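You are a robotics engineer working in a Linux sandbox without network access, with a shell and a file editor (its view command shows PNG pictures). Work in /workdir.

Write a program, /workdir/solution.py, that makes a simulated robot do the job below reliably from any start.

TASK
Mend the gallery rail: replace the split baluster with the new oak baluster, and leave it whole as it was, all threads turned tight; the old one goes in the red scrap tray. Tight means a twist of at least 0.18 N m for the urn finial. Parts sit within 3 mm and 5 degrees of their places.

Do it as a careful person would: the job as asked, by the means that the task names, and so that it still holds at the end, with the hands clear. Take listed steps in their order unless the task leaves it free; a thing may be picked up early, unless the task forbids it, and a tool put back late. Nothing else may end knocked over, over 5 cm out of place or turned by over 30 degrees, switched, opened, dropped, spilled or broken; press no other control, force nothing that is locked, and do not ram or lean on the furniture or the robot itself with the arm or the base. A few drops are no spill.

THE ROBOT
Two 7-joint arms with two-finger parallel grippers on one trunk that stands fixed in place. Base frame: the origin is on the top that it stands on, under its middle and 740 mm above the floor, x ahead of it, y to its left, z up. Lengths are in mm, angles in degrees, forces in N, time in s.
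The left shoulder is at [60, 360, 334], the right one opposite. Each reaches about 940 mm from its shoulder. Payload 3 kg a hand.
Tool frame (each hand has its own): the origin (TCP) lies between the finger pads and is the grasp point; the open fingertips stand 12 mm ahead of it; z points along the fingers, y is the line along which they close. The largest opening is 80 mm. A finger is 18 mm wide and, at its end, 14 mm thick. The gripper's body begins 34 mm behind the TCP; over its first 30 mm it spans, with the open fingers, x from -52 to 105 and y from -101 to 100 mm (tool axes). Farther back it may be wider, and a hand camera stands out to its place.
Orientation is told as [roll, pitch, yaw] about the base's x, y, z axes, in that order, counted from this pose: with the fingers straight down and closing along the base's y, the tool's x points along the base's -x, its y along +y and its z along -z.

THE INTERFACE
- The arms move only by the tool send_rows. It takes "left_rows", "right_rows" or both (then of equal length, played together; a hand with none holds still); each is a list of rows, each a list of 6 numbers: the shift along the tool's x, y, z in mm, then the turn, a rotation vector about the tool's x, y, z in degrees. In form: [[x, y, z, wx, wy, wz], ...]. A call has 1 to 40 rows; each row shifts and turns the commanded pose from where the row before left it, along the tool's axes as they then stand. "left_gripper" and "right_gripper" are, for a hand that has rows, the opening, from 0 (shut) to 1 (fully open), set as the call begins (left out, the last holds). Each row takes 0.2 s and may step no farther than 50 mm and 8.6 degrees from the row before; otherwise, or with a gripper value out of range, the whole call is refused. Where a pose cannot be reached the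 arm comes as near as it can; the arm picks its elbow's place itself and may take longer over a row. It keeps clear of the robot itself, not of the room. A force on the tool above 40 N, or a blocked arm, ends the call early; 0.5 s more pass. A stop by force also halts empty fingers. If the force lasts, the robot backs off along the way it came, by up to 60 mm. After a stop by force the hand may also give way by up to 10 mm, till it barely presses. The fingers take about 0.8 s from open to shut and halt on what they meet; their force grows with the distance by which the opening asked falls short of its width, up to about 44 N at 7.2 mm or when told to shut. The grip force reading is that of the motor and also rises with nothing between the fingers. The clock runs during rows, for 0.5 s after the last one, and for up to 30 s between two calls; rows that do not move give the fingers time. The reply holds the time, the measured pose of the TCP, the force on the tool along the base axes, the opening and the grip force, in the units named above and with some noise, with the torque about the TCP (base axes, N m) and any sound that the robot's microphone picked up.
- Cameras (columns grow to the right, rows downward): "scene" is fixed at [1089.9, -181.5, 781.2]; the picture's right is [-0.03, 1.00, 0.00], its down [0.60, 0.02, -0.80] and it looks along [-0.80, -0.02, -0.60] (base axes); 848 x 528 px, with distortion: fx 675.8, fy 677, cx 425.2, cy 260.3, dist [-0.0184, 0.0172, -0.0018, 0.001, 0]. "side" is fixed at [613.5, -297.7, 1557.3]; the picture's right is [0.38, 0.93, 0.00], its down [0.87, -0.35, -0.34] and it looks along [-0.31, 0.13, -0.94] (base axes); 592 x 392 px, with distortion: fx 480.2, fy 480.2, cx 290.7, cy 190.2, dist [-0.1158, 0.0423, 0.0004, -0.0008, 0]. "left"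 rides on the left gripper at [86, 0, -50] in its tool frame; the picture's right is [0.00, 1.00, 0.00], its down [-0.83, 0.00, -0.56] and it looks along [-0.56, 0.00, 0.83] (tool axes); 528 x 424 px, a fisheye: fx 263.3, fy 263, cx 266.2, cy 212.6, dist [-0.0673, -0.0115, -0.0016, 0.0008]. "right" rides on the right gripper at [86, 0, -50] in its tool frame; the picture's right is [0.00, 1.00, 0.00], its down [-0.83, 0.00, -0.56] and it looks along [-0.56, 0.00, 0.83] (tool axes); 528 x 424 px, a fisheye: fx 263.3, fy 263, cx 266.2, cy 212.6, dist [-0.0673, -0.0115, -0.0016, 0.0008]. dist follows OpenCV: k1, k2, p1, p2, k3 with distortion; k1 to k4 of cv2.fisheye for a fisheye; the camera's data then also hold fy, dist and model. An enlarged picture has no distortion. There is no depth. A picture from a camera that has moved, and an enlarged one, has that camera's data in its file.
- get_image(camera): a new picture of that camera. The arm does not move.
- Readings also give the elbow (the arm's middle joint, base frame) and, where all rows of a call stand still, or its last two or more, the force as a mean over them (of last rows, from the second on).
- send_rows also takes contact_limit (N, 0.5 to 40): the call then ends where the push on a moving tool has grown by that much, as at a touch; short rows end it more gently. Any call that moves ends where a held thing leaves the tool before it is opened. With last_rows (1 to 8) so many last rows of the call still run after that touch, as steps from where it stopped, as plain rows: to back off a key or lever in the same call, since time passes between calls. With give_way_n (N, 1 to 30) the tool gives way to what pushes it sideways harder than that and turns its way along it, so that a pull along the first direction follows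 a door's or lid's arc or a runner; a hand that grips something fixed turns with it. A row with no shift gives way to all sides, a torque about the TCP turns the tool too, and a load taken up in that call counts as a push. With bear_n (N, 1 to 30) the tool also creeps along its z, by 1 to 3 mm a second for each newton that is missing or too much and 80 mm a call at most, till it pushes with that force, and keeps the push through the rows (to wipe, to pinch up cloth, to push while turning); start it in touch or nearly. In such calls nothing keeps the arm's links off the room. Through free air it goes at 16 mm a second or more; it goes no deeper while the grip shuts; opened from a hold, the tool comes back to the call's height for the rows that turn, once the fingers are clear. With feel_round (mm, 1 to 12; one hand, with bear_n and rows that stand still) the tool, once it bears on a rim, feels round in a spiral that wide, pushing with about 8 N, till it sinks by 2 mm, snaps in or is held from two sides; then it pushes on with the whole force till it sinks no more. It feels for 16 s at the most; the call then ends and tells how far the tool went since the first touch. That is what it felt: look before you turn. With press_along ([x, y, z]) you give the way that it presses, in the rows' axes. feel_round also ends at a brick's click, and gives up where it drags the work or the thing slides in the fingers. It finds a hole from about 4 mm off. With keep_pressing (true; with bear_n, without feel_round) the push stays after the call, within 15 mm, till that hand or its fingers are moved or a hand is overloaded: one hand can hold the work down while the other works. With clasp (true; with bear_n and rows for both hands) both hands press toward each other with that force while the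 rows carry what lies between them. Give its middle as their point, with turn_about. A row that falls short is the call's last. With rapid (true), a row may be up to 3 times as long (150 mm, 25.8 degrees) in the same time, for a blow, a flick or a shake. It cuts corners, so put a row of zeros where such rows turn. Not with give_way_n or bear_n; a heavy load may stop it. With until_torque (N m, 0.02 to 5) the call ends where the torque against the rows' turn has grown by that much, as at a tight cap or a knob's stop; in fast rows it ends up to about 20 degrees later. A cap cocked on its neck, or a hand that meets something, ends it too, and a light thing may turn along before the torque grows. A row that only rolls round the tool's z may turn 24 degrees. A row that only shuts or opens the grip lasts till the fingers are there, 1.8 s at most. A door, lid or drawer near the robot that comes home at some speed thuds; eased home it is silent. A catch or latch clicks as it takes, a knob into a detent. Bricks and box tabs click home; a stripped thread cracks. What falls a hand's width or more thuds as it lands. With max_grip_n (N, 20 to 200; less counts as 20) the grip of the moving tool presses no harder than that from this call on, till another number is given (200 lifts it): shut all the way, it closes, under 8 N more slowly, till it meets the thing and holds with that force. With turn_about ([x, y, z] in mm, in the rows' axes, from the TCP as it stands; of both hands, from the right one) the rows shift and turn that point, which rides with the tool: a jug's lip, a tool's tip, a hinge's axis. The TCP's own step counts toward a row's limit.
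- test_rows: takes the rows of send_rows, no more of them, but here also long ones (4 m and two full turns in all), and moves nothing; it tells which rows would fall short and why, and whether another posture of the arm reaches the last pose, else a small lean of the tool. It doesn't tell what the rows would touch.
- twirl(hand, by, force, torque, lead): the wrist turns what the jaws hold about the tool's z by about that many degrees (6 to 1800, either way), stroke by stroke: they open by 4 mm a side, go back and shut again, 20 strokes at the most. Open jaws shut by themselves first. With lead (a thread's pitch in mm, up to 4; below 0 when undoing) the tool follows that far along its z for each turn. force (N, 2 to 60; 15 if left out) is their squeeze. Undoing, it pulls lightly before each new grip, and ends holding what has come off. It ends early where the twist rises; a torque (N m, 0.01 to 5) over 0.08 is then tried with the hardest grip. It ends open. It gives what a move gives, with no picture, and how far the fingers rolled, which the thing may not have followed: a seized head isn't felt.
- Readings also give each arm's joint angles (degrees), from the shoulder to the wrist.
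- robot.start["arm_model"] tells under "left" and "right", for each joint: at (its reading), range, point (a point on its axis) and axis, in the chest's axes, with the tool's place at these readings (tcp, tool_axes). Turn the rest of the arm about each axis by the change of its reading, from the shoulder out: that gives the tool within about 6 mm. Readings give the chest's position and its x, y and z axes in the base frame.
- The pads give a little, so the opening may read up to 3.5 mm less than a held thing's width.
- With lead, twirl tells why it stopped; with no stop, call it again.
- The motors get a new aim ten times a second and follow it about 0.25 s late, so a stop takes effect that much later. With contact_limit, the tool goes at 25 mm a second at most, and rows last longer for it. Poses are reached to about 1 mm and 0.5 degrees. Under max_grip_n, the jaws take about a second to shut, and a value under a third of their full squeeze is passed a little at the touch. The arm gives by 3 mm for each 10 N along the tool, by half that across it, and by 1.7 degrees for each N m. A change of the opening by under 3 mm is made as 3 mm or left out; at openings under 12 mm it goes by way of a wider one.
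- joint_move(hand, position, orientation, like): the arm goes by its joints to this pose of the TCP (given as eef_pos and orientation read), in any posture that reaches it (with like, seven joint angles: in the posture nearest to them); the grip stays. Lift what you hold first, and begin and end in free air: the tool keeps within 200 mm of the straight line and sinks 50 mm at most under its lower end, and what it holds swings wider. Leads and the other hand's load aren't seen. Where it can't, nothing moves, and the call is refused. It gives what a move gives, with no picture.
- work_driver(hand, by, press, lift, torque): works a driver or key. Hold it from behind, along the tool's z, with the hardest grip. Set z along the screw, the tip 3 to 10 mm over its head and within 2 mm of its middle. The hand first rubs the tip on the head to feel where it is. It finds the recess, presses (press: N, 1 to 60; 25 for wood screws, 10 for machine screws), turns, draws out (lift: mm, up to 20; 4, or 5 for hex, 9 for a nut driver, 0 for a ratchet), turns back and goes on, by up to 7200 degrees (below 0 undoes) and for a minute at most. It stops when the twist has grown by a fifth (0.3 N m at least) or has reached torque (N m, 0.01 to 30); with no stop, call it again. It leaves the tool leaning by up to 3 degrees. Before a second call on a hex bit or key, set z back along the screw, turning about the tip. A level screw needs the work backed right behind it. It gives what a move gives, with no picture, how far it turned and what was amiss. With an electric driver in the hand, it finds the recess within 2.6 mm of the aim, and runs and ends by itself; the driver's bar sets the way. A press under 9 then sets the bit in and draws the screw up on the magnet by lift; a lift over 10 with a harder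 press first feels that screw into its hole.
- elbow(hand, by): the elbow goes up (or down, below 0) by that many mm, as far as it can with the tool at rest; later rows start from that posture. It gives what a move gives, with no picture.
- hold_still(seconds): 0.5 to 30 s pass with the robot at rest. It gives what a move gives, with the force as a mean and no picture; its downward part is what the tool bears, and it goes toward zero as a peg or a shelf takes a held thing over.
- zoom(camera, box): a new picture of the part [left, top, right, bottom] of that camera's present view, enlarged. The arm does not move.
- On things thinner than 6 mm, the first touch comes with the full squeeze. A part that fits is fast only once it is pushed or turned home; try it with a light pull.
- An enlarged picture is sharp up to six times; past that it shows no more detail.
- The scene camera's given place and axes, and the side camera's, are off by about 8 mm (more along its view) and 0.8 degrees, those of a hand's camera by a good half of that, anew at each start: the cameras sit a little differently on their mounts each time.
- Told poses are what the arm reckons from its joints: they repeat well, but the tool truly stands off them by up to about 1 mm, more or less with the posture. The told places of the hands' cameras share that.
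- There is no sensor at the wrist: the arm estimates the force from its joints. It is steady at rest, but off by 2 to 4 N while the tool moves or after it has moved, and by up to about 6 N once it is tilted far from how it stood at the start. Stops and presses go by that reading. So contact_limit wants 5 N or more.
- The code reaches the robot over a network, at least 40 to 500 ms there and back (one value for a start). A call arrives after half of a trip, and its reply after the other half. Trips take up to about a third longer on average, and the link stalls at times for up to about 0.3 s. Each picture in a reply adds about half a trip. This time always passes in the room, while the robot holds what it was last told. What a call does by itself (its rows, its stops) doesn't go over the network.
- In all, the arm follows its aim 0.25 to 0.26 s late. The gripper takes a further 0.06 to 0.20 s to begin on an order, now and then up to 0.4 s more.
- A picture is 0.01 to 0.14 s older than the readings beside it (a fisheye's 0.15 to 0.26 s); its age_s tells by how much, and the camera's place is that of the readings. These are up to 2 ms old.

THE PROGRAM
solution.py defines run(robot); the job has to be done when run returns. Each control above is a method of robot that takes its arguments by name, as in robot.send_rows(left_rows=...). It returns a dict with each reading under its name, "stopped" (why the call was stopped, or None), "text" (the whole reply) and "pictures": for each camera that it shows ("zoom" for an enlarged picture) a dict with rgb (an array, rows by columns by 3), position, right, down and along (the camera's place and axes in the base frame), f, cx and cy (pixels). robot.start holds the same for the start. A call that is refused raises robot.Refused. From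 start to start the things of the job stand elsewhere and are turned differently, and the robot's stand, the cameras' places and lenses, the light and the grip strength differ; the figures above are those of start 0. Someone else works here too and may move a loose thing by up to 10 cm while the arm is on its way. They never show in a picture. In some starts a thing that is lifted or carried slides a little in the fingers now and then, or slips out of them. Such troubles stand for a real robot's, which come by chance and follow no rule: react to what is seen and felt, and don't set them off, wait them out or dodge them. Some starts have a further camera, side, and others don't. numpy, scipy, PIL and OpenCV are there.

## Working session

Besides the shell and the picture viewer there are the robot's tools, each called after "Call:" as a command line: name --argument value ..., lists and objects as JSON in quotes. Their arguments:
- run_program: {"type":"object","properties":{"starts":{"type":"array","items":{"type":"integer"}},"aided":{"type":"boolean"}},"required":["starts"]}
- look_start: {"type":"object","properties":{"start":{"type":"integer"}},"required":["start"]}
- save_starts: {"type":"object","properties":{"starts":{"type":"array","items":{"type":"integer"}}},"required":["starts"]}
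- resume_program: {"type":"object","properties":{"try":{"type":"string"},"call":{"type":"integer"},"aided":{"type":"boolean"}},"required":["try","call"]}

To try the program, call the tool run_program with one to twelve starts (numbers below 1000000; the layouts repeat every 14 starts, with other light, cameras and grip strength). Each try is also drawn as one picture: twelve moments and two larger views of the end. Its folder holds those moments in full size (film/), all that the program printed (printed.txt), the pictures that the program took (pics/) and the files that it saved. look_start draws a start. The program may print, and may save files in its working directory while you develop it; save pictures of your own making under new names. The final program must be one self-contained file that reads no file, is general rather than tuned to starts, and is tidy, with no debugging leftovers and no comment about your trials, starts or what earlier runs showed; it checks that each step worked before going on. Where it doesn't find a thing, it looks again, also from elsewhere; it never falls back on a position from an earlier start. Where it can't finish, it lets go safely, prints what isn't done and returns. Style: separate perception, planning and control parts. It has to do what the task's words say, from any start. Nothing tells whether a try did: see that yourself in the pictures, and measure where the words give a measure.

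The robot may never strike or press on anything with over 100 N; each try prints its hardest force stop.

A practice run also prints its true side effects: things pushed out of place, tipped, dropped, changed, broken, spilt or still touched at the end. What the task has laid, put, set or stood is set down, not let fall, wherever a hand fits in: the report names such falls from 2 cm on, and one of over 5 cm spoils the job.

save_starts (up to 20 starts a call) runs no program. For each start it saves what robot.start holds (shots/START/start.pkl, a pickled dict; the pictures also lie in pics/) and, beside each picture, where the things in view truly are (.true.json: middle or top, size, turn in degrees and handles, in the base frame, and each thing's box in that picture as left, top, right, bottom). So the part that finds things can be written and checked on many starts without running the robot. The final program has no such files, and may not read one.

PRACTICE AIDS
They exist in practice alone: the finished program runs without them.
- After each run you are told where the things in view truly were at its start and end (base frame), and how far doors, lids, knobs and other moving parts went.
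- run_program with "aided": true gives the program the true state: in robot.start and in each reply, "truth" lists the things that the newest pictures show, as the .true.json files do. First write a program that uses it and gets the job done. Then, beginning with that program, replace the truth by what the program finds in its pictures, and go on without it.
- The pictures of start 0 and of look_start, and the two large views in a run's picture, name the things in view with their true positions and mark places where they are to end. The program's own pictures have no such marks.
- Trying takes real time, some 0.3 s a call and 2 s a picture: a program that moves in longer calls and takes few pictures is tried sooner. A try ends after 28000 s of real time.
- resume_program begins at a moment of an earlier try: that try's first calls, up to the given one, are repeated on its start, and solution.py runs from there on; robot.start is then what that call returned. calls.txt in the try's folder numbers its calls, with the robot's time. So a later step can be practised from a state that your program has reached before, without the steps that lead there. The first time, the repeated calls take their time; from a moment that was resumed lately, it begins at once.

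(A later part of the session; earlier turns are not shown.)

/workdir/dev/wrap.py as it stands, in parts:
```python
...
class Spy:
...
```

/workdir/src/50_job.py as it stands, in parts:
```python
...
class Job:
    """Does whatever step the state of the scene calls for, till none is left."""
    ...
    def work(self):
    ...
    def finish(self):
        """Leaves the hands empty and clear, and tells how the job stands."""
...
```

```bash
cd /workdir; cat src/47_joiner.py src/50_job.py dev/wrap.py dev/x8.py dev/build.sh dev/sl.sh; cat dev/have.json
```

```text
# =============================================================================
# Control: handling the parts
# =============================================================================

SQUARED_BY_PADS = np.array([1, 0, 1, 0, 1, 0])
MOST_TURNS = 10
SNUG, TIGHT, TIGHT_ENOUGH = 0.3, 0.33, 0.24   # N m


class Joiner:
    """Takes parts up, sets them down, fits them and turns their threads."""

    def __init__(self, body, scout):
        self.body, self.scout, self.scene = body, scout, body.scene

    def look_at(self, hand, part, access):
        """Goes to where an access begins and measures the part there, which has to be about where it was."""
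        self.body.rest(self.body.other(hand))
        self.body.travel(hand, access.postures[0])
        before = part.pose
        self.scout.measure(hand, part)
        if misplacement(part, before, part.pose) > 12:
            raise Trouble(f"the {part.name} has been moved")

    def approach(self, hand, part, grasp, access):
        """Brings the open fingers round a part."""
        hand.open(handling(part).opening)
        self.look_at(hand, part, access)
        _, near, T = way_in(part, part.pose @ grasp)
        hand.line(near, trim=0.6)
        self.scout.confirm(hand, part)
        hand.way_back = [near]
        hand.glide(T)
        hand.settle([X * 20, -X * 20], 0.4)

    def take(self, hand, part, grasp, access):
        on_frame = part.base is self.scene.frame
        self.approach(hand, part, grasp, access)
        out = way_out(part, hand.aim, on_frame)
        if on_frame and part.kind is FINIAL_KIND:
            self.unscrew(hand, part, access)
        else:
            miss = untwist(inverse(hand.pose) @ part.pose @ grasp)
            hand.close()
            if not hand.grips(handling(part).width):
                raise Trouble(f"the fingers did not get the {part.name}")
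            part.put(twist(miss * SQUARED_BY_PADS) @ inverse(grasp), hand)
        part.astray = False
        hand.way_back = out
        hand.back_out()
        self.scout.measure_held(hand, part)

    def bring(self, hand, part, access):
        """Carries a held part to its place, and leaves it there."""
        scene, place = self.scene, access.place
        if place.base is scene.tray:
            self.look_at(hand, scene.tray, access)
        self.body.travel(hand, access.postures[-1])
        if place.base is not scene.frame:
            self.set_down(hand, part, place)
        elif part.kind is FINIAL_KIND:
            self.screw_on(hand, part, access)
        else:
            self.fit_in(hand, part, place)
        self.leave(hand, part)

    def leave(self, hand, part):
        hand.open(handling(part).opening)
        hand.way_back = [backed(hand.aim, APPROACH)]
        hand.back_out()
        self.scout.confirm(hand, part)

    def set_down(self, hand, part, place):
        self.scout.measure_held(hand, part)
        T = place.pose @ inverse(part.offset)
        hand.line(raised(T, 45), trim=0.6)
        hand.way_back = way_out(part, T, False)
        hand.glide(raised(T, 8))
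        if not hand.lower(raised(T, -4)) or abs(hand.pose[2, 3] - T[2, 3]) > 4:
            raise Trouble(f"the {part.name} did not come to rest where it should")
        part.put(place.pose)

    def fit_in(self, hand, part, place):
        """Lowers a baluster into its mortise, or a rail over the studs."""
        pins, entry = handling(part).pins, handling(part).entry
        for _ in range(3):
            self.scout.measure_held(hand, part)
            if part.kind is BALUSTER_KIND:
                self.scout.measure(hand, self.scene.frame)
            T = place.pose @ inverse(part.offset)
            for above in way_out(part, T, True)[::-1]:
                hand.line(above, trim=0.6)
            hand.way_back = way_out(part, T, True)
            hand.glide(raised(T, entry + 5))
            hand.settle(apply(part.offset, pins))
            if self.sinks(hand, part, place, T, entry - 8) and self.sinks(hand, part, place, T, 0):
                return part.put(place.offset, self.scene.frame)
            hand.back_out()
        raise Trouble(f"the {part.name} does not go into its place")

    def sinks(self, hand, part, place, T, height):
        """Lowers a held part to a height over its seat; tells whether it got there squarely."""
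        hand.lower(raised(T, height or -3))
        self.scout.measure_held(hand, part)
        pins = handling(part).pins
        return np.abs(apply(part.pose, pins) - apply(raised(place.pose, height), pins)).max() < 3

    def stroke(self, hand, part, access):
        """Where the forward stroke at a finial begins, from the planned grasp, and how long it is."""
        low, high = self.body.planner.roll_range(hand.arm, access.postures[2], handling(part).opening, [part])
        length = int(min(high - low, LONGEST_STROKE))
        return float(np.clip(-length / 2, low, high - length)), length

    def drive(self, hand, start, angle, torque):
        """Turns a finial by strokes that each begin at the pose start. Gives why that ended."""
        for turned_so_far in range(angle, MOST_TURNS * 360 * np.sign(angle), angle):
            ending = hand.twirl(angle, torque)
            if ending:
                return ending
            height = max(start[2, 3] - THREAD_PITCH * turned_so_far / 360, FINIAL_SEAT + FINIAL_GRIP - 1)
            hand.roll_to(raised(start, height - start[2, 3]))
        return "the thread has no end"

    def unscrew(self, hand, part, access):
        """From open fingers round a finial to holding it just over its stud."""
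        T, (first, length) = hand.aim, self.stroke(hand, part, access)
        hand.roll_to(T @ turn(Z, first + length))
        part.tight = False
        ending = self.drive(hand, hand.aim, -length, 0.8)
        if "come off" not in ending or not hand.grips(handling(part).width):
            raise Trouble(f"the finial does not come off: {ending}")
        hand.close()
        part.put(inverse(tool_down(Z * FINIAL_GRIP, 0)), hand)
        hand.way_back = [raised(hand.aim, 30)]
        hand.glide(raised(hand.aim, 12), 15)
        hand.roll_to(raised(T, hand.aim[2, 3] - T[2, 3]))

    def screw_on(self, hand, part, access):
        first, length = self.stroke(hand, part, access)
        hand.roll(first)
        self.scout.measure_held(hand, part)
        if angle_between(part.offset[:3, 2], -Z) > 3 or np.hypot(*part.offset[:2, 3]) > 2.5:
            raise Trouble("the finial sits askew in the fingers")
        self.scout.measure(hand, self.scene.frame)
        foot, entry = self.scout.stud_foot(hand, part), handling(part).entry
        on_axis = tool_down(foot + Z * FINIAL_GRIP, heading(-hand.aim[:3, 0]))
        T = pose(foot, on_axis[:3, :3]) @ pose(-part.offset[:3, 3])
        hand.way_back = way_out(part, T, True)
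        hand.line(raised(T, entry + 6), trim=0.6)
        hand.settle([part.offset[:3, 3]])
        if not hand.lower(raised(T, entry - 5)):
            raise Trouble("the finial did not meet its stud")
        part.put(part.seat, self.scene.frame)
        self.tighten(hand, part, raised(on_axis, entry - 1), length)

    def retighten(self, hand, part, grasp, access):
        self.approach(hand, part, grasp, access)
        first, length = self.stroke(hand, part, access)
        hand.roll_to(hand.aim @ turn(Z, first))
        self.tighten(hand, part, hand.aim, length)
        self.leave(hand, part)

    def tighten(self, hand, part, start, length):
        """Turns a finial down its thread, then on in small steps till the twist is plainly high enough."""
        ending = self.drive(hand, start, length, SNUG)
        if "twist" not in ending:
            part.astray = True
            raise Trouble(f"the finial does not come tight: {ending}")
        hand.roll_to(raised(start, FINIAL_SEAT + FINIAL_GRIP - start[2, 3]))
        hand.close(30)
        felt, most = [0, 0], 0
        while len(felt) < 15 and most < TIGHT:
            hand.roll(3)
            hand.send([STILL])
            felt.append(hand.twist_felt())
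            most = max(most, np.mean(felt[-3:]))
        part.tight = most > TIGHT_ENOUGH
        if not part.tight:
            raise Trouble("the finial is not tight yet")


# =============================================================================
# The job
# =============================================================================

MOST_SETBACKS = 25


class Job:
    """Does whatever step the state of the scene calls for, till none is left."""

    def __init__(self, robot):
        self.scene = Scene()
        self.body = Body(robot, self.scene)
        self.dispatcher = Dispatcher(self.body.planner)
        self.scout = Scout(self.body)
        self.joiner = Joiner(self.body, self.scout)
        self.inspected = False
        self.setbacks = 0

    def next_step(self):
        """What is due, as its name and a function that does it, or None when all is done."""
        scene, body, dispatcher = self.scene, self.body, self.dispatcher
        if scene.split is None:
            return "find the parts", lambda: self.scout.explore(body.hands[HANDS[self.setbacks % 2]])
        for hand in body.hands.values():
            if body.held(hand):
                return f"put the {body.held(hand).name} aside", lambda: self.put_aside(hand)
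        for part in scene.parts:
            if part.lost:
                return f"find the {part.name}", lambda: self.scout.search(part)
        missing = sorted((part for part in scene.loose() if part.seat is not None and part is not scene.split),
                         key=lambda part: part.seat[2, 3])
        wrong = [part for part in scene.seated() if part.astray or part is scene.split]
        lowest = min((part.seat[2, 3] for part in wrong + missing), default=np.inf)
        in_the_way = wrong + [part for part in scene.seated() if part.seat[2, 3] > lowest]
        part = max(in_the_way, key=lambda part: part.seat[2, 3], default=scene.split)
        if part is not scene.split:
            return f"take off the {part.name}", lambda: self.move(part, dispatcher.parking_with_room_left(part))
        if not scene.in_tray(part):
            return f"scrap the {part.name}", lambda: self.move(part, dispatcher.scrap_places())
        for part in scene.finials:
            if part.base is scene.frame and not part.tight:
                return "tighten the finial", lambda: self.retighten(part)
        for part in missing:
            return f"fit the {part.name}", lambda: self.move(part, dispatcher.seat(part))
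        if not self.inspected:
            return "check the result", self.inspect
        return None

    def ready(self, arm):
        """The hand of an arm, its camera calibrated."""
        hand = self.body.hands[arm.name]
        if not hand.calibrated:
            self.scout.calibrate(hand)
        return hand

    def move(self, part, goals):
        self.inspected = False
        arm, grasp, pick, drop = self.dispatcher.transfer(part, goals)
        hand = self.ready(arm)
        if drop.place.base is self.scene.frame and is_rail(part):
            self.joiner.look_at(hand, self.scene.frame, drop)
        self.joiner.take(hand, part, grasp, pick)
        self.joiner.bring(hand, part, drop)

    def put_aside(self, hand):
        part = self.body.held(hand)
        drops = self.dispatcher.drops(hand.arm, part, inverse(part.offset), self.dispatcher.parking(part), hand.arm.q)
        if not drops:
            raise Trouble(f"no place for the {part.name}")
        self.joiner.bring(hand, part, drops[0])

    def retighten(self, part):
        for arm, grasp, pick in self.dispatcher.picks(part):
            return self.joiner.retighten(self.ready(arm), part, grasp, pick)
        raise Trouble("no way to get at the finial")

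    def inspect(self):
        self.scout.inspect()
        self.inspected = True

    def recover(self):
        """Brings both hands into free air after a step has gone wrong."""
        for hand in self.body.hands.values():
            part = self.body.held(hand)
            if part and not hand.grips(handling(part).width):
                part.lose()
            with suppress(Trouble):
                if not self.body.held(hand):
                    hand.open(hand.opening)
                hand.back_out()
            hand.way_back = []

    def work(self):
        while self.setbacks < MOST_SETBACKS:
            step = self.next_step()
            if step is None:
                return
            try:
                print(f"Step: {step[0]}")
                step[1]()
            except Trouble as trouble:
                print(f"Setback: {trouble}")
                self.setbacks += 1
                self.recover()

    def finish(self):
        """Leaves the hands empty and clear, and tells how the job stands."""
        for hand in self.body.hands.values():
            with suppress(Trouble):
                if self.body.held(hand):
                    self.put_aside(hand)
            self.recover()
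            with suppress(Trouble):
                self.body.rest(hand)
        step = self.next_step()
        print(f"Not done. Still to do, first of all: {step[0]}" if step else "The gallery rail is mended.")


def run(robot):
    job = Job(robot)
    job.work()
    job.finish()


# ---------------- dev wrapper ----------------
import time as _time, pickle as _pickle, os as _os, sys as _sys
np.set_printoptions(suppress=True,linewidth=220,precision=2)
_T0=_time.time()
_LOG=open('log.txt','w',buffering=1)
_print=print
def log(*a): _print(*a,file=_LOG)
class Spy:
    def __init__(s,r,n=0): s.r=r; s.start=r.start; s.Refused=r.Refused; s.n=n; s.truth={}; s.last=r.start
    def __getattr__(s,name):
        f=getattr(s.r,name)
        def g(**kw):
            t=_time.time(); s.n+=1
            try: r=f(**kw)
            except s.Refused as e: log(f'#{s.n}',name,'REFUSED',e,kw); raise
            h=kw.get('hand') or kw.get('camera') or ('left' if 'left_rows' in kw else 'right')
            k={a.replace(h+'_',''):(b if 'rows' not in a else f'{len(b)}:{np.sum(b,0).round(1).tolist()}') for a,b in kw.items() if a not in('hand','camera','position','orientation','like')}
            o=f"#{s.n} {_time.time()-_T0:.0f}s {name} {h[0]} {' '.join(f'{a}={b}' for a,b in k.items())}"
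            if h+'_eef_pos' in r:
                s.last=r
                o+=f" t={r['time_s']} p={r[h+'_eef_pos']} o={r[h+'_orientation']} F={r[h+'_contact_force']} M={r[h+'_moment']} w={r[h+'_gripper_width']}/{r[h+'_grip_force']}".replace(', ',',')
                if 'like' in kw: o+=f" q={np.round(r[h+'_joint angles']).astype(int).tolist()} dq={np.abs(np.array(r[h+'_joint angles'])-kw['like']).max():.0f}".replace(', ',',')
                extra=[l for l in r['text'].split('\n') if not l.startswith(('left_','right_','time_s','chest')) and 'joints allow' not in l]
                if extra: o+='\n     >> '+' | '.join(extra)
            log(o)
            if 'truth' in r and name in('get_image','zoom'):
                new=[f"{t['name'][:9]}{[int(v) for v in t['centre']]}/{t['yaw']:.0f}/{t['tilt']:.0f}".replace(' ','') for t in r['truth'] if 'centre' in t]
                ch=[x for x in new if x not in s.truth]
                for x in new: s.truth[x]=1
                if ch: log('     TRUTH',' '.join(ch))
            return r
        return g
_fit_pose=fit_pose
_FITS=[0]
def overlay(view,shape,others=Shape()):
    im=(255*(view.rgb/255.)**.7).astype('u1')
    e=view.visible_edges(shape,others,600)
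    for u,v in view.project(e[:,0])[0]: cv2.circle(im,(int(round(u*16)),int(round(v*16))),8,(0,255,0),-1,cv2.LINE_AA,4)
    return cv2.copyMakeBorder(im,0,max(0,528-im.shape[0]),0,0,cv2.BORDER_CONSTANT)[:528]
def fit_pose(views,shape,guess,spread,others=Shape(),pivot=None):
    f=_fit_pose(views,shape,guess,spread,others,pivot); _FITS[0]+=1
    pv=guess if pivot is None else pivot
    log(f"   fit{_FITS[0]} {_sys._getframe(1).f_code.co_name} d={untwist(inverse(pv)@f.pose@inverse(guess)@pv)} at={f.pose[:3,3]} yaw={heading(f.pose[:3,0]):.2f} m={f.match:.2f} n={f.count} sd={np.sqrt(np.diag(np.linalg.inv(f.information+np.diag(np.array(spread,float)**-2))))}")
    if views: cv2.imwrite(f'fit{_FITS[0]:03d}.jpg',np.hstack([overlay(v,shape.at(f.pose),others) for v in views[:4]])[...,::-1])
    return f
_solve_mount=solve_mount
def solve_mount(s):
    r=_solve_mount(s); log('   MOUNT',untwist(inverse(CAMERA_ON_TOOL)@r[0]),'frame',untwist(r[1])); return r
_Trouble_init=Trouble.__init__
def _ti(s,*a): _Trouble_init(s,*a); log('   TROUBLE',*a)
Trouble.__init__=_ti
def _link(job): return job.body.hands['left'].link
def save(job,name):
    link=_link(job); spy=link.robot; link.robot=None
    for v in job.scout.views+[h.first_view for h in job.body.hands.values()]: v.__dict__.pop('logarithm',None); v.__dict__.pop('colours',None)
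    keep=job.scout.views
    if name!='explored': job.scout.views=[]
    class P(_pickle.Pickler):
        def persistent_id(s,o):
            if isinstance(o,type) and globals().get(o.__name__) is o and o.__name__ not in('Rotation',): return o.__name__
            if isinstance(o,Kind): return next(k for k,v in globals().items() if v is o and k.endswith('_KIND'))
    link.readings.pop('pictures',None)
    with open(f'state_{spy.n:04d}_{name}.pkl','wb') as f: P(f).dump(job)
    job.scout.views=keep
    link.robot=spy; log('=== SAVED',spy.n,name)
def load(robot,pattern):
    import glob
    path=glob.glob(pattern)[0]
    class U(_pickle.Unpickler):
        def persistent_load(s,k): return globals()[k]
    job=U(open(path,'rb')).load(); _link(job).robot=Spy(robot,int(_os.path.basename(path).split('_')[1]))
    return job
def print(*a): _print(*a); log('###',f'{_time.time()-_T0:.0f}s cpu={_time.process_time():.0f}',*a)
_next_step=Job.next_step
def _ns(job):
    step=_next_step(job)
    if job.scene.split is not None:
        save(job,'explored' if not getattr(job,'_ex',0) else (step[0] if step else 'done').replace(' ','-')); job._ex=1
    return step
Job.next_step=_ns
_transfer=Dispatcher.transfer
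def _tr(s,part,goals):
    t0=_time.process_time(); t=_transfer(s,part,goals); P=t.drop.place.pose
    log(f'   PLAN {part.name} {t.arm.name} scores {t.pick.score:.1f} {t.drop.score:.1f} to {apply(P,part.kind.boxes.centre.mean(0))} yaw {heading(level_with(part,P)[:3,0]):.0f} cpu {_time.process_time()-t0:.0f}'); return t
Dispatcher.transfer=_tr
_mh=Scout.measure_held
def _m(s,hand,part):
    o=part.offset; _mh(s,hand,part); g=min(handling(part).grasps,key=lambda g:np.abs(untwist(part.offset@g)).sum())
    log('   HELD',part.name,'change',untwist(part.offset@inverse(o)),'vs nominal',untwist(part.offset@g),'at',part.pose[:3,3])
Scout.measure_held=_m
_taped=Scout.taped
def _tp(s,part,views):
    r=_taped(s,part,views); log('   TAPE',round(r,2)); return r
Scout.taped=_tp
def run(robot):
    job=Job(Spy(robot))
    job.scout.explore(job.body.hands['left'])
    job.next_step()
    for p in (job.scene.frame,job.scene.split,job.scene.new,job.scene.tray): log('FOUND',p.name,p.middle,heading(level_with(p,p.pose)[:3,0]))
    log('CLUTTER',np.c_[job.scene.clutter.centre[:,:2],job.scene.clutter.half[:,:2]].astype(int).tolist())
#!/bin/bash
# build.sh            -> final file ; build.sh dev/x.py -> dev build with wrapper and experiment
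cd /workdir
if [ -z "$1" ]; then cat src/*.py > solution.py; else cat src/*.py dev/wrap.py "$1" > solution.py; fi
python3 -c "import ast;ast.parse(open('/workdir/solution.py').read())" && wc -l solution.py
#!/bin/bash
# short log: sl.sh run [maxwidth]
grep -vE " zoom |get_image" /workdir/runs/$(printf %03d $((10#$1)))_*/log.txt | sed -E 's/ rows=/ /; s/send_rows/S/; s/joint_move/J/; s/ lead=\S* force=\S*//; s/, /,/g; s/\.0([],])/\1/g; s/ sd=.*//; s/ +/ /g' | cut -c1-${2:-200}
{}
```

```bash
cd /workdir; cat src/20_sight.py
```

```text
# =============================================================================
# Perception: pictures, and the pose of a part from its edges
# =============================================================================

CAMERA_ON_TOOL = pose((86, 0, -50), rotation(Y * -34.29) @ np.c_[Y, -X, Z])


class Mount:
    """Where a hand's camera truly sits on its tool, and how far its told place is off the arm's readings."""

    def __init__(self, drift=0.0):
        self.pose, self.drift = CAMERA_ON_TOOL, drift


class View:
    """A picture of a hand's camera. The cover is the part of the hand that blocks the view."""

    def __init__(self, picture, mount, cover=Shape()):
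        self.picture, self.mount = picture, mount
        self.rgb = picture["rgb"]
        self.height, self.width = self.rgb.shape[:2]
        axes = Rotation.from_matrix(np.c_[picture["right"], picture["down"], picture["along"]]).as_matrix()
        self.tool = pose(np.array(picture["position"]) - mount.drift, axes) @ inverse(CAMERA_ON_TOOL)
        self.cover = cover

    @property
    def camera(self):
        return self.tool @ self.mount.pose

    @cached_property
    def logarithm(self):
        return np.log(cv2.GaussianBlur(self.rgb.astype(np.float32), (0, 0), 0.6) + 20)

    @cached_property
    def colours(self):
        red, green, blue = np.moveaxis(np.log(cv2.GaussianBlur(self.rgb.astype(np.float32), (0, 0), 1) + 8), 2, 0)
        warmth, yellowness = red - green, green - blue
        return {"table": (warmth < -0.15) & (np.abs(yellowness) < 0.13),
                "wood": (warmth > 0.03) & (warmth < 0.45) & (yellowness > 0.05),
                "red": warmth > 0.45,
                "blue": (warmth < -0.15) & (yellowness < -0.28)}

    def colours_at(self, points, others=Shape()):
        """Which of the points this view shows, and which of them show each colour."""
        pixels, seen = self.project(points)
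        seen[seen] = ~(self.cover.at(self.tool) + others).hides(self.camera[:3, 3], points[seen])
        u, v = np.moveaxis(np.rint(pixels * seen[..., None]).astype(int), -1, 0)
        return seen, {name: mask[v, u] & seen for name, mask in self.colours.items()}

    def project(self, points):
        """Pixels of points, and which of them lie in the picture."""
        p = self.picture
        x, y, z = np.moveaxis(apply(inverse(self.camera), points), -1, 0)
        if p.get("model") == "fisheye":
            radius = np.maximum(np.hypot(x, y), 1e-9)
            angle = np.arctan2(radius, z)
            bent = angle * np.polyval([*p["dist"][::-1], 1], angle ** 2)
            u, v, seen = x * bent / radius, y * bent / radius, (angle < 1.3) & (bent < 0.97)
        else:
            u, v, seen = x / np.maximum(z, 1), y / np.maximum(z, 1), z > 1
        u, v = u * p["f"] + p["cx"], v * p.get("fy", p["f"]) + p["cy"]
        return np.stack([u, v], -1), seen & (u > 2) & (u < self.width - 3) & (v > 2) & (v < self.height - 3)

    def visible_edges(self, shape, others, most):
        """Points on the outline and the creases of a shape that this view shows."""
        eye = self.camera[:3, 3]
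        point, _, normal_a, normal_b = shape.edges.transpose(1, 0, 2)
        sight = unit(eye - point)
        a, b = (sight * normal_a).sum(1), (sight * normal_b).sum(1)
        crease = (np.minimum(a, b) > 0) & ((normal_a * normal_b).sum(1) < 0.8)
        edges = shape.edges[(a * b < 0) | crease]
        pixels, seen = self.project(edges[:, 0])
        step = np.linalg.norm(self.project(edges[:, 0] + edges[:, 1] * EDGE_SPACING)[0] - pixels, axis=1)
        edges, step = edges[seen], step[seen]
        keep = np.diff(np.floor(np.cumsum(step) / max(4.0, step.sum() / (2 * most))), prepend=0) > 0
        edges = edges[keep]
        return edges[~(shape.blank() + others + self.cover.at(self.tool)).hides(eye, edges[:, 0])]

    def edges_across(self, pixels, normals, reach, count=6):
        """Offsets along the normals and strengths of the clearest edges that cross them."""
        offsets = np.arange(-reach - 2, reach + 3)
        line = pixels[:, None] + normals[:, None] * offsets[:, None]
        tangents = normals[:, None, ::-1] * [1, -1]
        profile = np.mean([cv2.remap(self.logarithm, (line + tangents * k).astype(np.float32), None,
                                     cv2.INTER_LINEAR, borderMode=cv2.BORDER_REPLICATE)
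                           for k in (-3, -1.5, 0, 1.5, 3)], 0)
        slope = np.linalg.norm(profile[:, 2:] - profile[:, :-2], axis=2)
        before, here, after = slope[:, :-2], slope[:, 1:-1], slope[:, 2:]
        strength = np.where((here > before) & (here >= after), here ** 2 / (here ** 2 + 0.12 ** 2), 0)
        place = offsets[2:-2] + 0.5 * (after - before) / np.maximum(2 * here - before - after, 1e-6)
        order = np.argsort(-strength * (1 - 0.3 * np.abs(offsets[2:-2]) / reach), axis=1)[:, :count]
        return np.take_along_axis(place, order, 1), np.take_along_axis(strength, order, 1)


Fit = namedtuple("Fit", "pose match count information")


def edge_observations(views, shape, others, centre, spread):
    """For each edge point: how it moves with the pose, the picture's edges near it, and its pixels per mm."""
    found = []
    for view in views:
        edges = view.visible_edges(shape, others, 1200 // max(len(views), 2))
        if len(edges) < 8:
            continue
        points = edges[:, 0]
        pixels = view.project(points)[0]
        along = unit(view.project(points + edges[:, 1] * 0.1)[0] - pixels)
        normals = along[:, ::-1] * [1, -1]
        slide = np.stack([((view.project(points + axis * 0.1)[0] - pixels) * normals).sum(1) / 0.1
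                          for axis in centre[:3, :3].T], 1)
        motion = np.c_[slide, np.radians(np.cross(apply(inverse(centre), points), slide))]
        reach = int(np.clip(2.5 * np.percentile(np.linalg.norm(motion * spread, axis=1), 80), 4, 70))
        found.append((motion, *view.edges_across(pixels, normals, reach), np.linalg.norm(slide, axis=1)))
    return [np.concatenate(column) for column in zip(*found)]


def align(observations, starts, width, prior, stiffness):
    """Draws each start onto the picture's edges; gives the best change of pose, its match and its information."""
    motion, places, strengths, scale = observations
    fine = np.hypot(0.7, 0.15 * scale)
    change = starts
    for blur in np.r_[np.geomspace(1, 0.08, 8), 0, 0, 0]:
        tolerance = np.hypot(fine, blur * np.linalg.norm(motion * width, axis=1))
        miss = places - (change @ motion.T)[..., None]
        weights = strengths * np.exp(-0.5 * (miss / (1.5 * tolerance[:, None])) ** 2)
        best = weights.argmax(2)[..., None]
        miss, match = (np.take_along_axis(a, best, 2)[..., 0] for a in (miss, weights))
        weight = match / tolerance ** 2 * min(1.0, 150 / len(motion))
        information = (motion.T * weight[:, None]) @ motion
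        pull = (weight * miss) @ motion + (prior - change) * stiffness
        change = change + np.linalg.solve(information + np.diag(stiffness), pull[..., None])[..., 0]
    winner = np.argmax(match.mean(1) - 0.002 * ((change - prior) ** 2 * stiffness).sum(1))
    return change[winner], match[winner].mean(), information[winner]


def fit_pose(views, shape, guess, spread, others=Shape(), pivot=None):
    """The pose near the guess at which the shape's edges lie best on those in the pictures.

    spread: how far the guess may be off along and about the axes of the pivot,
    which is the guess itself unless given.
    """
    pivot = guess if pivot is None else pivot
    spread = np.array(spread, float)
    total, random = np.zeros(6), np.random.default_rng(0)
    for search, tries in ((spread, 48), (np.minimum(spread, [1.5] * 3 + [0.7] * 3), 12),
                          (np.minimum(spread, [0.4] * 3 + [0.2] * 3), 1)):
        centre = pivot @ twist(total)
        observations = edge_observations(views, shape.at(centre @ inverse(pivot) @ guess), others, centre, search)
        if not observations:
            return Fit(guess, 0.0, 0, np.zeros((6, 6)))
        starts = np.r_[np.zeros((1, 6)), random.normal(0, search, (tries - 1, 6))]
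        change, match, information = align(observations, starts, search / 3, -total, spread ** -2.0)
        total = untwist(twist(total) @ twist(change))
    return Fit(pivot @ twist(total) @ inverse(pivot) @ guess, match, len(observations[0]), information)


def zoom_boxes(view, shape, others, margin, largest=190):
    """Square parts of the picture that together show the shape."""
    points = view.visible_edges(shape, others, 600)[:, 0]
    if len(points) < 8:
        return []
    pixels = view.project(points)[0]
    pad = margin * view.picture["f"] / np.linalg.norm(points - view.camera[:3, 3], axis=1).min() + 4
    long = pixels[:, np.argmax(np.ptp(pixels, axis=0))]
    count = min(int(np.ptp(long) / largest) + 1, 3)
    groups = ((long - long.min()) / (np.ptp(long) + 1) * count).astype(int)
    boxes = []
    for group in np.unique(groups):
        low, high = pixels[groups == group].min(0), pixels[groups == group].max(0)
        side = int(np.clip((high - low).max() + 2 * pad, 70, 300))
        left, top = np.clip((low + high - side) / 2, 0, [view.width - side, view.height - side]).astype(int).tolist()
        boxes.append([left, top, left + side, top + side])
    return boxes


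def solve_mount(sightings):
    """The camera's place on the tool and the frame's pose, from fits of the frame made from several tool poses.

    Each sighting is the tool's pose, the mount that the fit assumed, and the fit.
    """
    arm_error = np.diag(np.array([0.4] * 3 + [0.06] * 3) ** 2)
    first = sightings[0][2].pose
    frame = flat_pose(*first[:2, 3], 0, heading(first[:3, 0]))
    whiteners = [np.linalg.inv(np.linalg.cholesky(np.linalg.inv(fit.information + 1e-3 * np.eye(6)) + arm_error))
                 for _, _, fit in sightings]

    def residuals(x):
        mount, found = CAMERA_ON_TOOL @ twist(x[:6]), frame @ twist(x[6:])
        misses = [whitener @ untwist(inverse(fit.pose) @ tool @ assumed @ inverse(tool @ mount) @ found)
                  for (tool, assumed, fit), whitener in zip(sightings, whiteners)]
        return np.r_[np.ravel(misses), x[:3] / 5, x[3:6] / 0.6, x[8] / 0.4, x[9:11] / 0.05]

    result = least_squares(residuals, np.zeros(12), loss="soft_l1", f_scale=2)
    return CAMERA_ON_TOOL @ twist(result.x[:6]), frame @ twist(result.x[6:])


# =============================================================================
# Perception: the table from above, and where things lie on it
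# =============================================================================

CELL = 5.0
GRID = np.stack(np.meshgrid(np.arange(-500, 950, CELL), np.arange(-800, 800, CELL), [0.0], indexing="ij"), -1)[:, :, 0]


def on_grid(layer, points):
    index = np.rint((np.asarray(points)[..., :2] - GRID[0, 0, :2]) / CELL).astype(int)
    index = np.clip(index, 0, np.array(layer.shape) - 1)
    return layer[index[..., 0], index[..., 1]]


def room_inside(mask):
    return (ndimage.distance_transform_edt(mask) - ndimage.distance_transform_edt(~mask)) * CELL


def best_rectangle(mask, size):
    """The rectangle of that size, turned in any way, that takes in most of a mask."""
    side, (length, width), found = int(np.hypot(*mask.shape)), (np.array(size) / CELL).astype(int), []
    centre = np.array(mask.shape[::-1]) / 2
    for yaw in range(180):
        warp = cv2.getRotationMatrix2D(tuple(centre), yaw, 1)
        warp[:, 2] += side / 2 - centre
        share = cv2.blur(cv2.warpAffine(mask.astype(np.float32), warp, (side, side)), (length, width))
        found.append((share.max(), warp, np.argwhere(share > share.max() - 0.002).mean(0)))
    _, warp, (row, column) = max(found, key=lambda option: option[0])
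    rows, columns = np.indices((side, side))
    inside = (np.abs(rows - row) < width / 2) & (np.abs(columns - column) < length / 2)
    return cv2.warpAffine(inside.astype(np.float32), warp, mask.shape[::-1], flags=cv2.WARP_INVERSE_MAP) > 0.5


class Table:
    """Where the table top is, and where it has been seen bare."""

    def __init__(self):
        self.bare = np.zeros(GRID.shape[:2], bool)
        self.inside = np.full(self.bare.shape, -1000.0)

    def map(self, views):
        bare = ndimage.binary_opening(np.any([view.colours_at(GRID)[1]["table"] for view in views], 0), iterations=2)
        if bare.sum() * CELL ** 2 < 400 ** 2:
            raise Trouble("the table is not in sight")
        inside = best_rectangle(bare, TABLE_SIZE)
        self.bare, self.inside = bare & inside, room_inside(inside)

    def depth(self, points):
        """How far points lie inside the table's edge."""
        return on_grid(self.inside, points)


def colour_layers(views, colour, height, others):
    """For a level above the table: how much it looks like a thing of that colour, and how much like the table."""
    shown, thing, table = np.zeros((3,) + GRID.shape[:2], np.float32)
    for view in views:
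        seen, colours = view.colours_at(GRID + Z * height, others)
        shown += seen
        thing += colours[colour]
        table += colours["table"]
    shown = np.maximum(shown, 1)
    return (thing - table) / shown, (np.minimum(2 * table, shown) - thing) / shown


def outline_candidates(views, colour, slabs, allowed, others=Shape(), count=4):
    """Flat poses at which slabs (length, width, height) of that colour show against the table, the best first."""
    layers = [colour_layers(views, colour, height, others) for _, _, height in slabs]
    yaws = np.arange(0, 180, 180 if slabs[0][0] == slabs[0][1] else 4)
    scores = np.zeros((len(yaws),) + allowed.shape, np.float32)
    for (length, width, _), (thing, table) in zip(slabs, layers):
        span = np.arange(-int(length / CELL / 2) - 12, int(length / CELL / 2) + 13) * CELL
        x, y = np.meshgrid(span, span, indexing="ij")
        for score, yaw in zip(scores, np.radians(yaws)):
            beyond = np.maximum(np.abs(x * np.cos(yaw) + y * np.sin(yaw)) - length / 2,
                                np.abs(y * np.cos(yaw) - x * np.sin(yaw)) - width / 2)
            for layer, kernel in ((thing, np.clip(0.5 - beyond / CELL, 0, 1)), (table, (beyond > 4) & (beyond < 20))):
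                score += cv2.filter2D(layer, -1, (kernel / kernel.sum()).astype(np.float32)) / len(slabs)
    best, found = np.where(allowed, scores.max(0), -1), []
    while len(found) < count and best.max() > 0.4:
        cell = np.unravel_index(np.argmax(best), best.shape)
        found.append(flat_pose(*GRID[cell], yaws[np.argmax(scores[:, cell[0], cell[1]])]))
        best[np.linalg.norm(GRID - GRID[cell], axis=-1) < 30] = -1
    return found


def share_of_colour(views, points, colour, others):
    """For each point, the share of the views of it that show that colour there."""
    looks = [view.colours_at(points, others) for view in views]
    return sum(colours[colour] for _, colours in looks) / np.maximum(sum(seen for seen, _ in looks), 2)
```

```bash
cd /workdir; cat > dev/x9.py <<'E'
def run(robot):
    global MOST_SETBACKS
    MOST_SETBACKS=4
    job=Job(Spy(robot)); job.work(); job.finish()
E
dev/build.sh dev/x9.py
```

```text
2109 solution.py
```

Call:
run_program --starts '[0,7]' --aided true

```text
start 0: the program ran to its end; ended at 1905 s after 811 calls; force stops 0; side effects: none; picture: runs/022_start0/film.png
truly, at the start (base frame, mm): gallery base rail middle [148.0, -87.0, 95.0], turned 29.0 degrees; oak baluster middle [51.0, -143.0, 90.0], turned 29.0 degrees; oak baluster middle [99.0, -115.0, 90.0], turned 29.0 degrees; oak baluster middle [148.0, -87.0, 90.0], turned 29.0 degrees; oak baluster middle [433.0, -61.0, 11.0], turned 53.0 degrees; oak baluster middle [246.0, -32.0, 90.0], turned 29.0 degrees; mortised sub rail middle [148.0, -87.0, 157.0], turned 29.0 degrees; molded top rail middle [148.0, -87.0, 173.0], turned 29.0 degrees; urn finial middle [2.0, -170.0, 209.0], turned 29.0 degrees; urn finial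 middle [294.0, -5.0, 209.0], turned 29.0 degrees; split baluster middle [197.0, -60.0, 90.0], turned 29.0 degrees; red scrap tray top [417.0, 106.0, 4.0], turned 45.0 degrees; red scrap tray middle [417.0, 106.0, 15.0], turned 45.0 degrees
truly, at the end (base frame, mm): gallery base rail middle [148.0, -88.0, 95.0], turned 29.0 degrees; oak baluster middle [51.0, -143.0, 90.0], turned 29.0 degrees; oak baluster middle [100.0, -116.0, 90.0], turned 29.0 degrees; oak baluster middle [149.0, -88.0, 90.0], turned 29.0 degrees; oak baluster middle [198.0, -61.0, 90.0], turned 29.0 degrees; oak baluster middle [246.0, -33.0, 90.0], turned 29.0 degrees; mortised sub rail middle [149.0, -88.0, 157.0], turned 29.0 degrees; molded top rail middle [149.0, -89.0, 173.0], turned 29.0 degrees; urn finial middle [2.0, -170.0, 209.0], turned 61.0 degrees; urn finial middle [295.0, -5.0, 209.0], turned -123.0 degrees; split baluster middle [418.0, 106.0, 15.0], turned -135.0 degrees; red scrap tray top [417.0, 106.0, 4.0], turned 45.0 degrees
Step: find the parts
Step: take off the finial
Setback: the left arm fell short
Step: put the finial aside
Step: take off the finial
Step: take off the top rail
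Step: take off the sub rail
Step: scrap the split baluster
Step: fit the new baluster
Step: fit the sub rail
Step: fit the top rail
Step: fit the finial
Step: fit the finial
Step: check the result
The gallery rail is mended.

start 7: the program ran to its end; ended at 1607 s after 813 calls; force stops 0; side effects: none; picture: runs/022_start7/film.png
truly, at the start (base frame, mm): gallery base rail middle [258.0, 57.0, 95.0], turned 47.0 degrees; oak baluster middle [182.0, -25.0, 90.0], turned 47.0 degrees; oak baluster middle [220.0, 16.0, 90.0], turned 47.0 degrees; oak baluster middle [258.0, 57.0, 90.0], turned 47.0 degrees; oak baluster middle [451.0, 34.0, 11.0], turned 58.0 degrees; oak baluster middle [335.0, 139.0, 90.0], turned 47.0 degrees; mortised sub rail middle [258.0, 57.0, 157.0], turned 47.0 degrees; molded top rail middle [258.0, 57.0, 173.0], turned 47.0 degrees; urn finial middle [144.0, -66.0, 209.0], turned 47.0 degrees; urn finial middle [373.0, 180.0, 209.0], turned 47.0 degrees; split baluster middle [297.0, 98.0, 90.0], turned 47.0 degrees; red scrap tray top [559.0, 247.0, 4.0], turned 45.0 degrees
truly, at the end (base frame, mm): gallery base rail middle [260.0, 57.0, 95.0], turned 47.0 degrees; oak baluster middle [184.0, -24.0, 90.0], turned 47.0 degrees; oak baluster middle [222.0, 17.0, 90.0], turned 47.0 degrees; oak baluster middle [260.0, 57.0, 90.0], turned 47.0 degrees; oak baluster middle [299.0, 99.0, 90.0], turned -133.0 degrees; oak baluster middle [337.0, 139.0, 90.0], turned 47.0 degrees; mortised sub rail middle [260.0, 58.0, 157.0], turned 47.0 degrees; molded top rail middle [261.0, 58.0, 173.0], turned 47.0 degrees; urn finial middle [145.0, -65.0, 209.0], turned -19.0 degrees; urn finial middle [375.0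, 180.0, 209.0], turned -50.0 degrees; split baluster middle [559.0, 247.0, 15.0], turned 45.0 degrees; red scrap tray top [559.0, 247.0, 4.0], turned 45.0 degrees
Step: find the parts
Step: take off the finial
Step: take off the finial
Step: take off the top rail
Step: take off the sub rail
Step: scrap the split baluster
Step: fit the new baluster
Step: fit the sub rail
Step: fit the top rail
Step: fit the finial
Step: fit the finial
Step: check the result
The gallery rail is mended.
```

View /workdir/runs/022_start0/film.png

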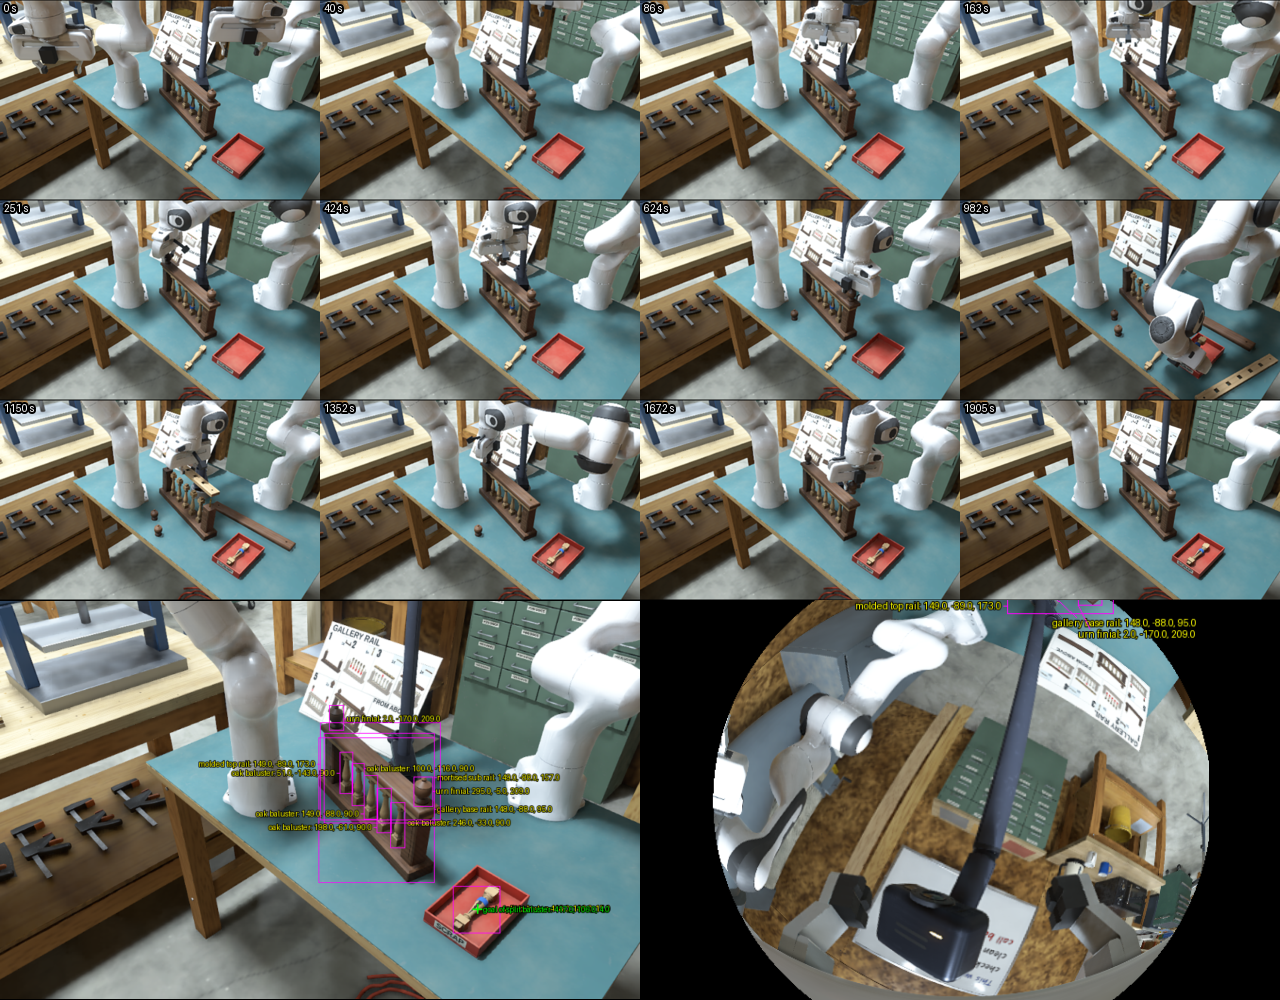

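```bash
cd /workdir; ls runs/022_start0 | grep -v fit | head -40; grep -E "###|TROUBLE|PLAN|HELD|MOUNT" runs/022_start0/log.txt | sed -E 's/ +/ /g' | cut -c1-190
```

```text
calls.txt
film
film.png
log.txt
pics
printed.txt
solution.py
state_0067_explored.pkl
state_0145_put-the-finial-aside.pkl
state_0159_take-off-the-finial.pkl
state_0237_take-off-the-top-rail.pkl
state_0313_take-off-the-sub-rail.pkl
state_0353_scrap-the-split-baluster.pkl
state_0793_check-the-result.pkl
state_0807_done.pkl
state_0811_done.pkl
### 0s cpu=1 Step: find the parts
 MOUNT [ 0.59 0.43 -4.83 -0. 0.17 -0.03] frame [148.5 -87.81 0.01 -0.04 -0.02 29.56]
### 60s cpu=26 Step: take off the finial
 PLAN top rail right scores -1.0 3.8 to [234.29 195.71 9. ] yaw 45 cpu 9
 PLAN sub rail left scores -0.1 -1.3 to [520. 230. 7.] yaw 120 cpu 10
 PLAN finial left scores 1.3 5.9 to [ 200. -230. 28.] yaw 0 cpu 15
 HELD finial change [ 0.13 0.16 -0.55 0. -0. 0.06] vs nominal [ 0.13 0.16 -0.55 0. -0. 0.06] at [ 2.43 -170.86 219.75]
 HELD finial change [ 0.35 0.16 0.1 0.01 -0.27 0.02] vs nominal [ 0.49 0.32 -0.45 0.01 -0.27 0.08] at [ 199.91 -229.81 80.64]
 TROUBLE the left arm fell short
### 276s cpu=75 Setback: the left arm fell short
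### 276s cpu=75 Step: put the finial aside
 HELD finial change [-0.29 -0.03 0.1 0.02 0.23 -0.02] vs nominal [ 0.2 0.29 -0.35 0.03 -0.05 0.06] at [ 200.24 -229.77 79.85]
### 295s cpu=81 Step: take off the finial
 PLAN top rail right scores -1.0 3.8 to [234.29 195.71 9. ] yaw 45 cpu 9
 PLAN sub rail left scores -0.2 -1.3 to [520. 230. 7.] yaw 120 cpu 7
 PLAN finial left scores 2.2 5.7 to [ 300. -210. 28.] yaw 0 cpu 19
 HELD finial change [ 0.4 0.22 0.77 0.18 -0.23 0.09] vs nominal [ 0.4 0.22 0.77 0.18 -0.23 0.09] at [294.72 -5.33 218.63]
 HELD finial change [-0.05 0.07 -0.11 -0.01 -0.06 0.11] vs nominal [ 0.35 0.3 0.66 0.17 -0.3 0.2 ] at [ 299.93 -210.26 79.24]
### 514s cpu=120 Step: take off the top rail
 PLAN top rail right scores -1.0 3.8 to [234.29 195.71 9. ] yaw 45 cpu 9
 MOUNT [ 1.54 1.83 9.43 -0. -0.1 -0.01] frame [149.48 -87.62 0.06 -0.06 -0.03 29.69]
 HELD top rail change [-0.14 0.02 0.81 -0.01 -0.27 0.08] vs nominal [-0.24 0.02 1.4 -0.01 -0.32 0.08] at [149.35 -87.54 218.99]
 HELD top rail change [-0.09 -0.28 0.25 0.11 0.13 0.03] vs nominal [-0.33 -0.26 1.65 0.1 -0.19 0.11] at [234.77 195.67 78.12]
### 581s cpu=136 Step: take off the sub rail
 PLAN sub rail left scores -0.2 -1.3 to [520. 230. 7.] yaw 120 cpu 11
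 HELD sub rail change [-0.02 0.08 -0.1 -0.19 -0.14 -0.22] vs nominal [-0.1 0.08 0.68 -0.19 0.07 -0.22] at [148.57 -87.32 218.62]
 HELD sub rail change [-0.09 -0.17 -0.07 0.31 -0.03 0.1 ] vs nominal [-0.18 -0.09 0.61 0.12 0.04 -0.12] at [520.08 230.04 79.39]
### 626s cpu=151 Step: scrap the split baluster
 PLAN split baluster left scores -1.5 -1.0 to [417.55 105.31 14.94] yaw -45 cpu 4
 HELD split baluster change [-0.08 -0.13 -0.13 -0.22 0.14 0.05] vs nominal [-0.08 -0.13 -0.15 -0.22 -0.04 0.05] at [ 232.24 -121.21 80.27]
 HELD split baluster change [0.08 0.38 0.33 0.19 0.05 0.12] vs nominal [-0. 0.25 0.18 -0.03 0.01 0.17] at [367.3 155.37 94.8 ]
### 665s cpu=159 Step: fit the new baluster
 PLAN new baluster right scores -0.4 -1.2 to [197.43 -59.54 89.35] yaw -84 cpu 4
 HELD new baluster change [ 0.15 0.12 0.53 0.11 -0.08 0.19] vs nominal [-0.12 0.12 0.18 0.11 -0.18 0.19] at [376.66 -18.84 89.63]
 HELD new baluster change [ 0.61 0.14 -0.19 -0.01 -0.18 0.04] vs nominal [ 0.49 0.26 -0.01 0.1 -0.37 0.23] at [163.25 1.75 80.21]
 HELD new baluster change [ 0.01 -0.26 0.03 -0.05 0.08 -0.07] vs nominal [ 0.5 0. 0.03 0.05 -0.28 0.16] at [197.56 -60.15 21.28]
 HELD new baluster change [-0.03 0.08 -0.21 -0.01 0.05 0. ] vs nominal [ 0.47 0.08 -0.18 0.04 -0.24 0.16] at [197.43 -59.98 18.73]
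### 720s cpu=169 Step: fit the sub rail
 PLAN sub rail left scores -0.3 -1.7 to [149. -87.38 156.65] yaw 30 cpu 2
 HELD sub rail change [-0.31 0.08 0.13 0.09 -0.07 0.1 ] vs nominal [-0.4 0.08 0.57 0.09 0.01 0.1 ] at [520.06 229.06 79.83]
 HELD sub rail change [ 0.34 0.09 -0.04 -0.37 0. -0.11] vs nominal [-0.06 0.17 0.53 -0.29 0.02 -0.01] at [149.61 -87.2 217.98]
 HELD sub rail change [ 0.29 0.02 -0.06 -0.13 -0.02 0.03] vs nominal [ 0.23 0.19 0.46 -0.42 0. 0.02] at [149.63 -87.56 180.53]
 HELD sub rail change [-0.21 -0.35 -0.07 0.07 -0.06 -0.01] vs nominal [ 0.03 -0.16 0.39 -0.35 -0.06 0. ] at [149.17 -87.92 150.21]
### 779s cpu=176 Step: fit the top rail
 PLAN top rail right scores -0.8 -1.2 to [149.2 -87.89 172.95] yaw 30 cpu 1
 HELD top rail change [-0.17 -0.3 0.03 0.08 0.24 0.05] vs nominal [ 0.01 -0.3 0.01 0.08 0.1 0.05] at [234.74 194.71 79.99]
 HELD top rail change [-0.05 0.32 -0.01 -0.17 -0.13 -0.07] vs nominal [-0.04 0.02 0. -0.09 -0.03 -0.02] at [149.54 -87.69 218.69]
 HELD top rail change [ 0.01 -0.24 -0.45 0.07 0.04 0.06] vs nominal [-0.03 -0.22 -0.45 -0.02 0.01 0.04] at [149.89 -88.05 181.13]
 HELD top rail change [ 0.05 0.03 0.11 0.01 0.03 -0.04] vs nominal [ 0.02 -0.19 -0.34 -0.01 0.04 0. ] at [149.5 -88.06 164.53]
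### 833s cpu=180 Step: fit the finial
 PLAN finial left scores -1.2 1.4 to [ 4.13 -171.17 210.37] yaw -34 cpu 7
 HELD finial change [-0.16 0.37 -0.4 -0.16 -0.35 0.05] vs nominal [-0.34 0.37 -0.24 -0.16 -0.32 0.05] at [ 199.36 -230.37 79.94]
 HELD finial change [-0.05 -0.3 -0.09 -0. 0.04 0.7 ] vs nominal [-0.39 0.07 -0.33 -0.16 -0.28 0.75] at [ 4.3 -171.61 219.33]
### 1094s cpu=196 Step: fit the finial
 PLAN finial left scores -0.7 2.2 to [293.88 -4.42 212.1 ] yaw 179 cpu 5
 HELD finial change [ 0.7 0.19 -0.34 0.3 -0.36 0.17] vs nominal [ 0.45 0.19 -0.01 0.3 -0.22 0.17] at [ 300.28 -210.16 80.21]
 HELD finial change [ 0.07 -0.09 0.05 -0.01 0.16 0.16] vs nominal [ 0.52 0.1 0.04 0.28 -0.06 0.32] at [293.66 -4.67 220.86]
### 1256s cpu=210 Step: check the result
### 1270s cpu=213 The gallery rail is mended.
```

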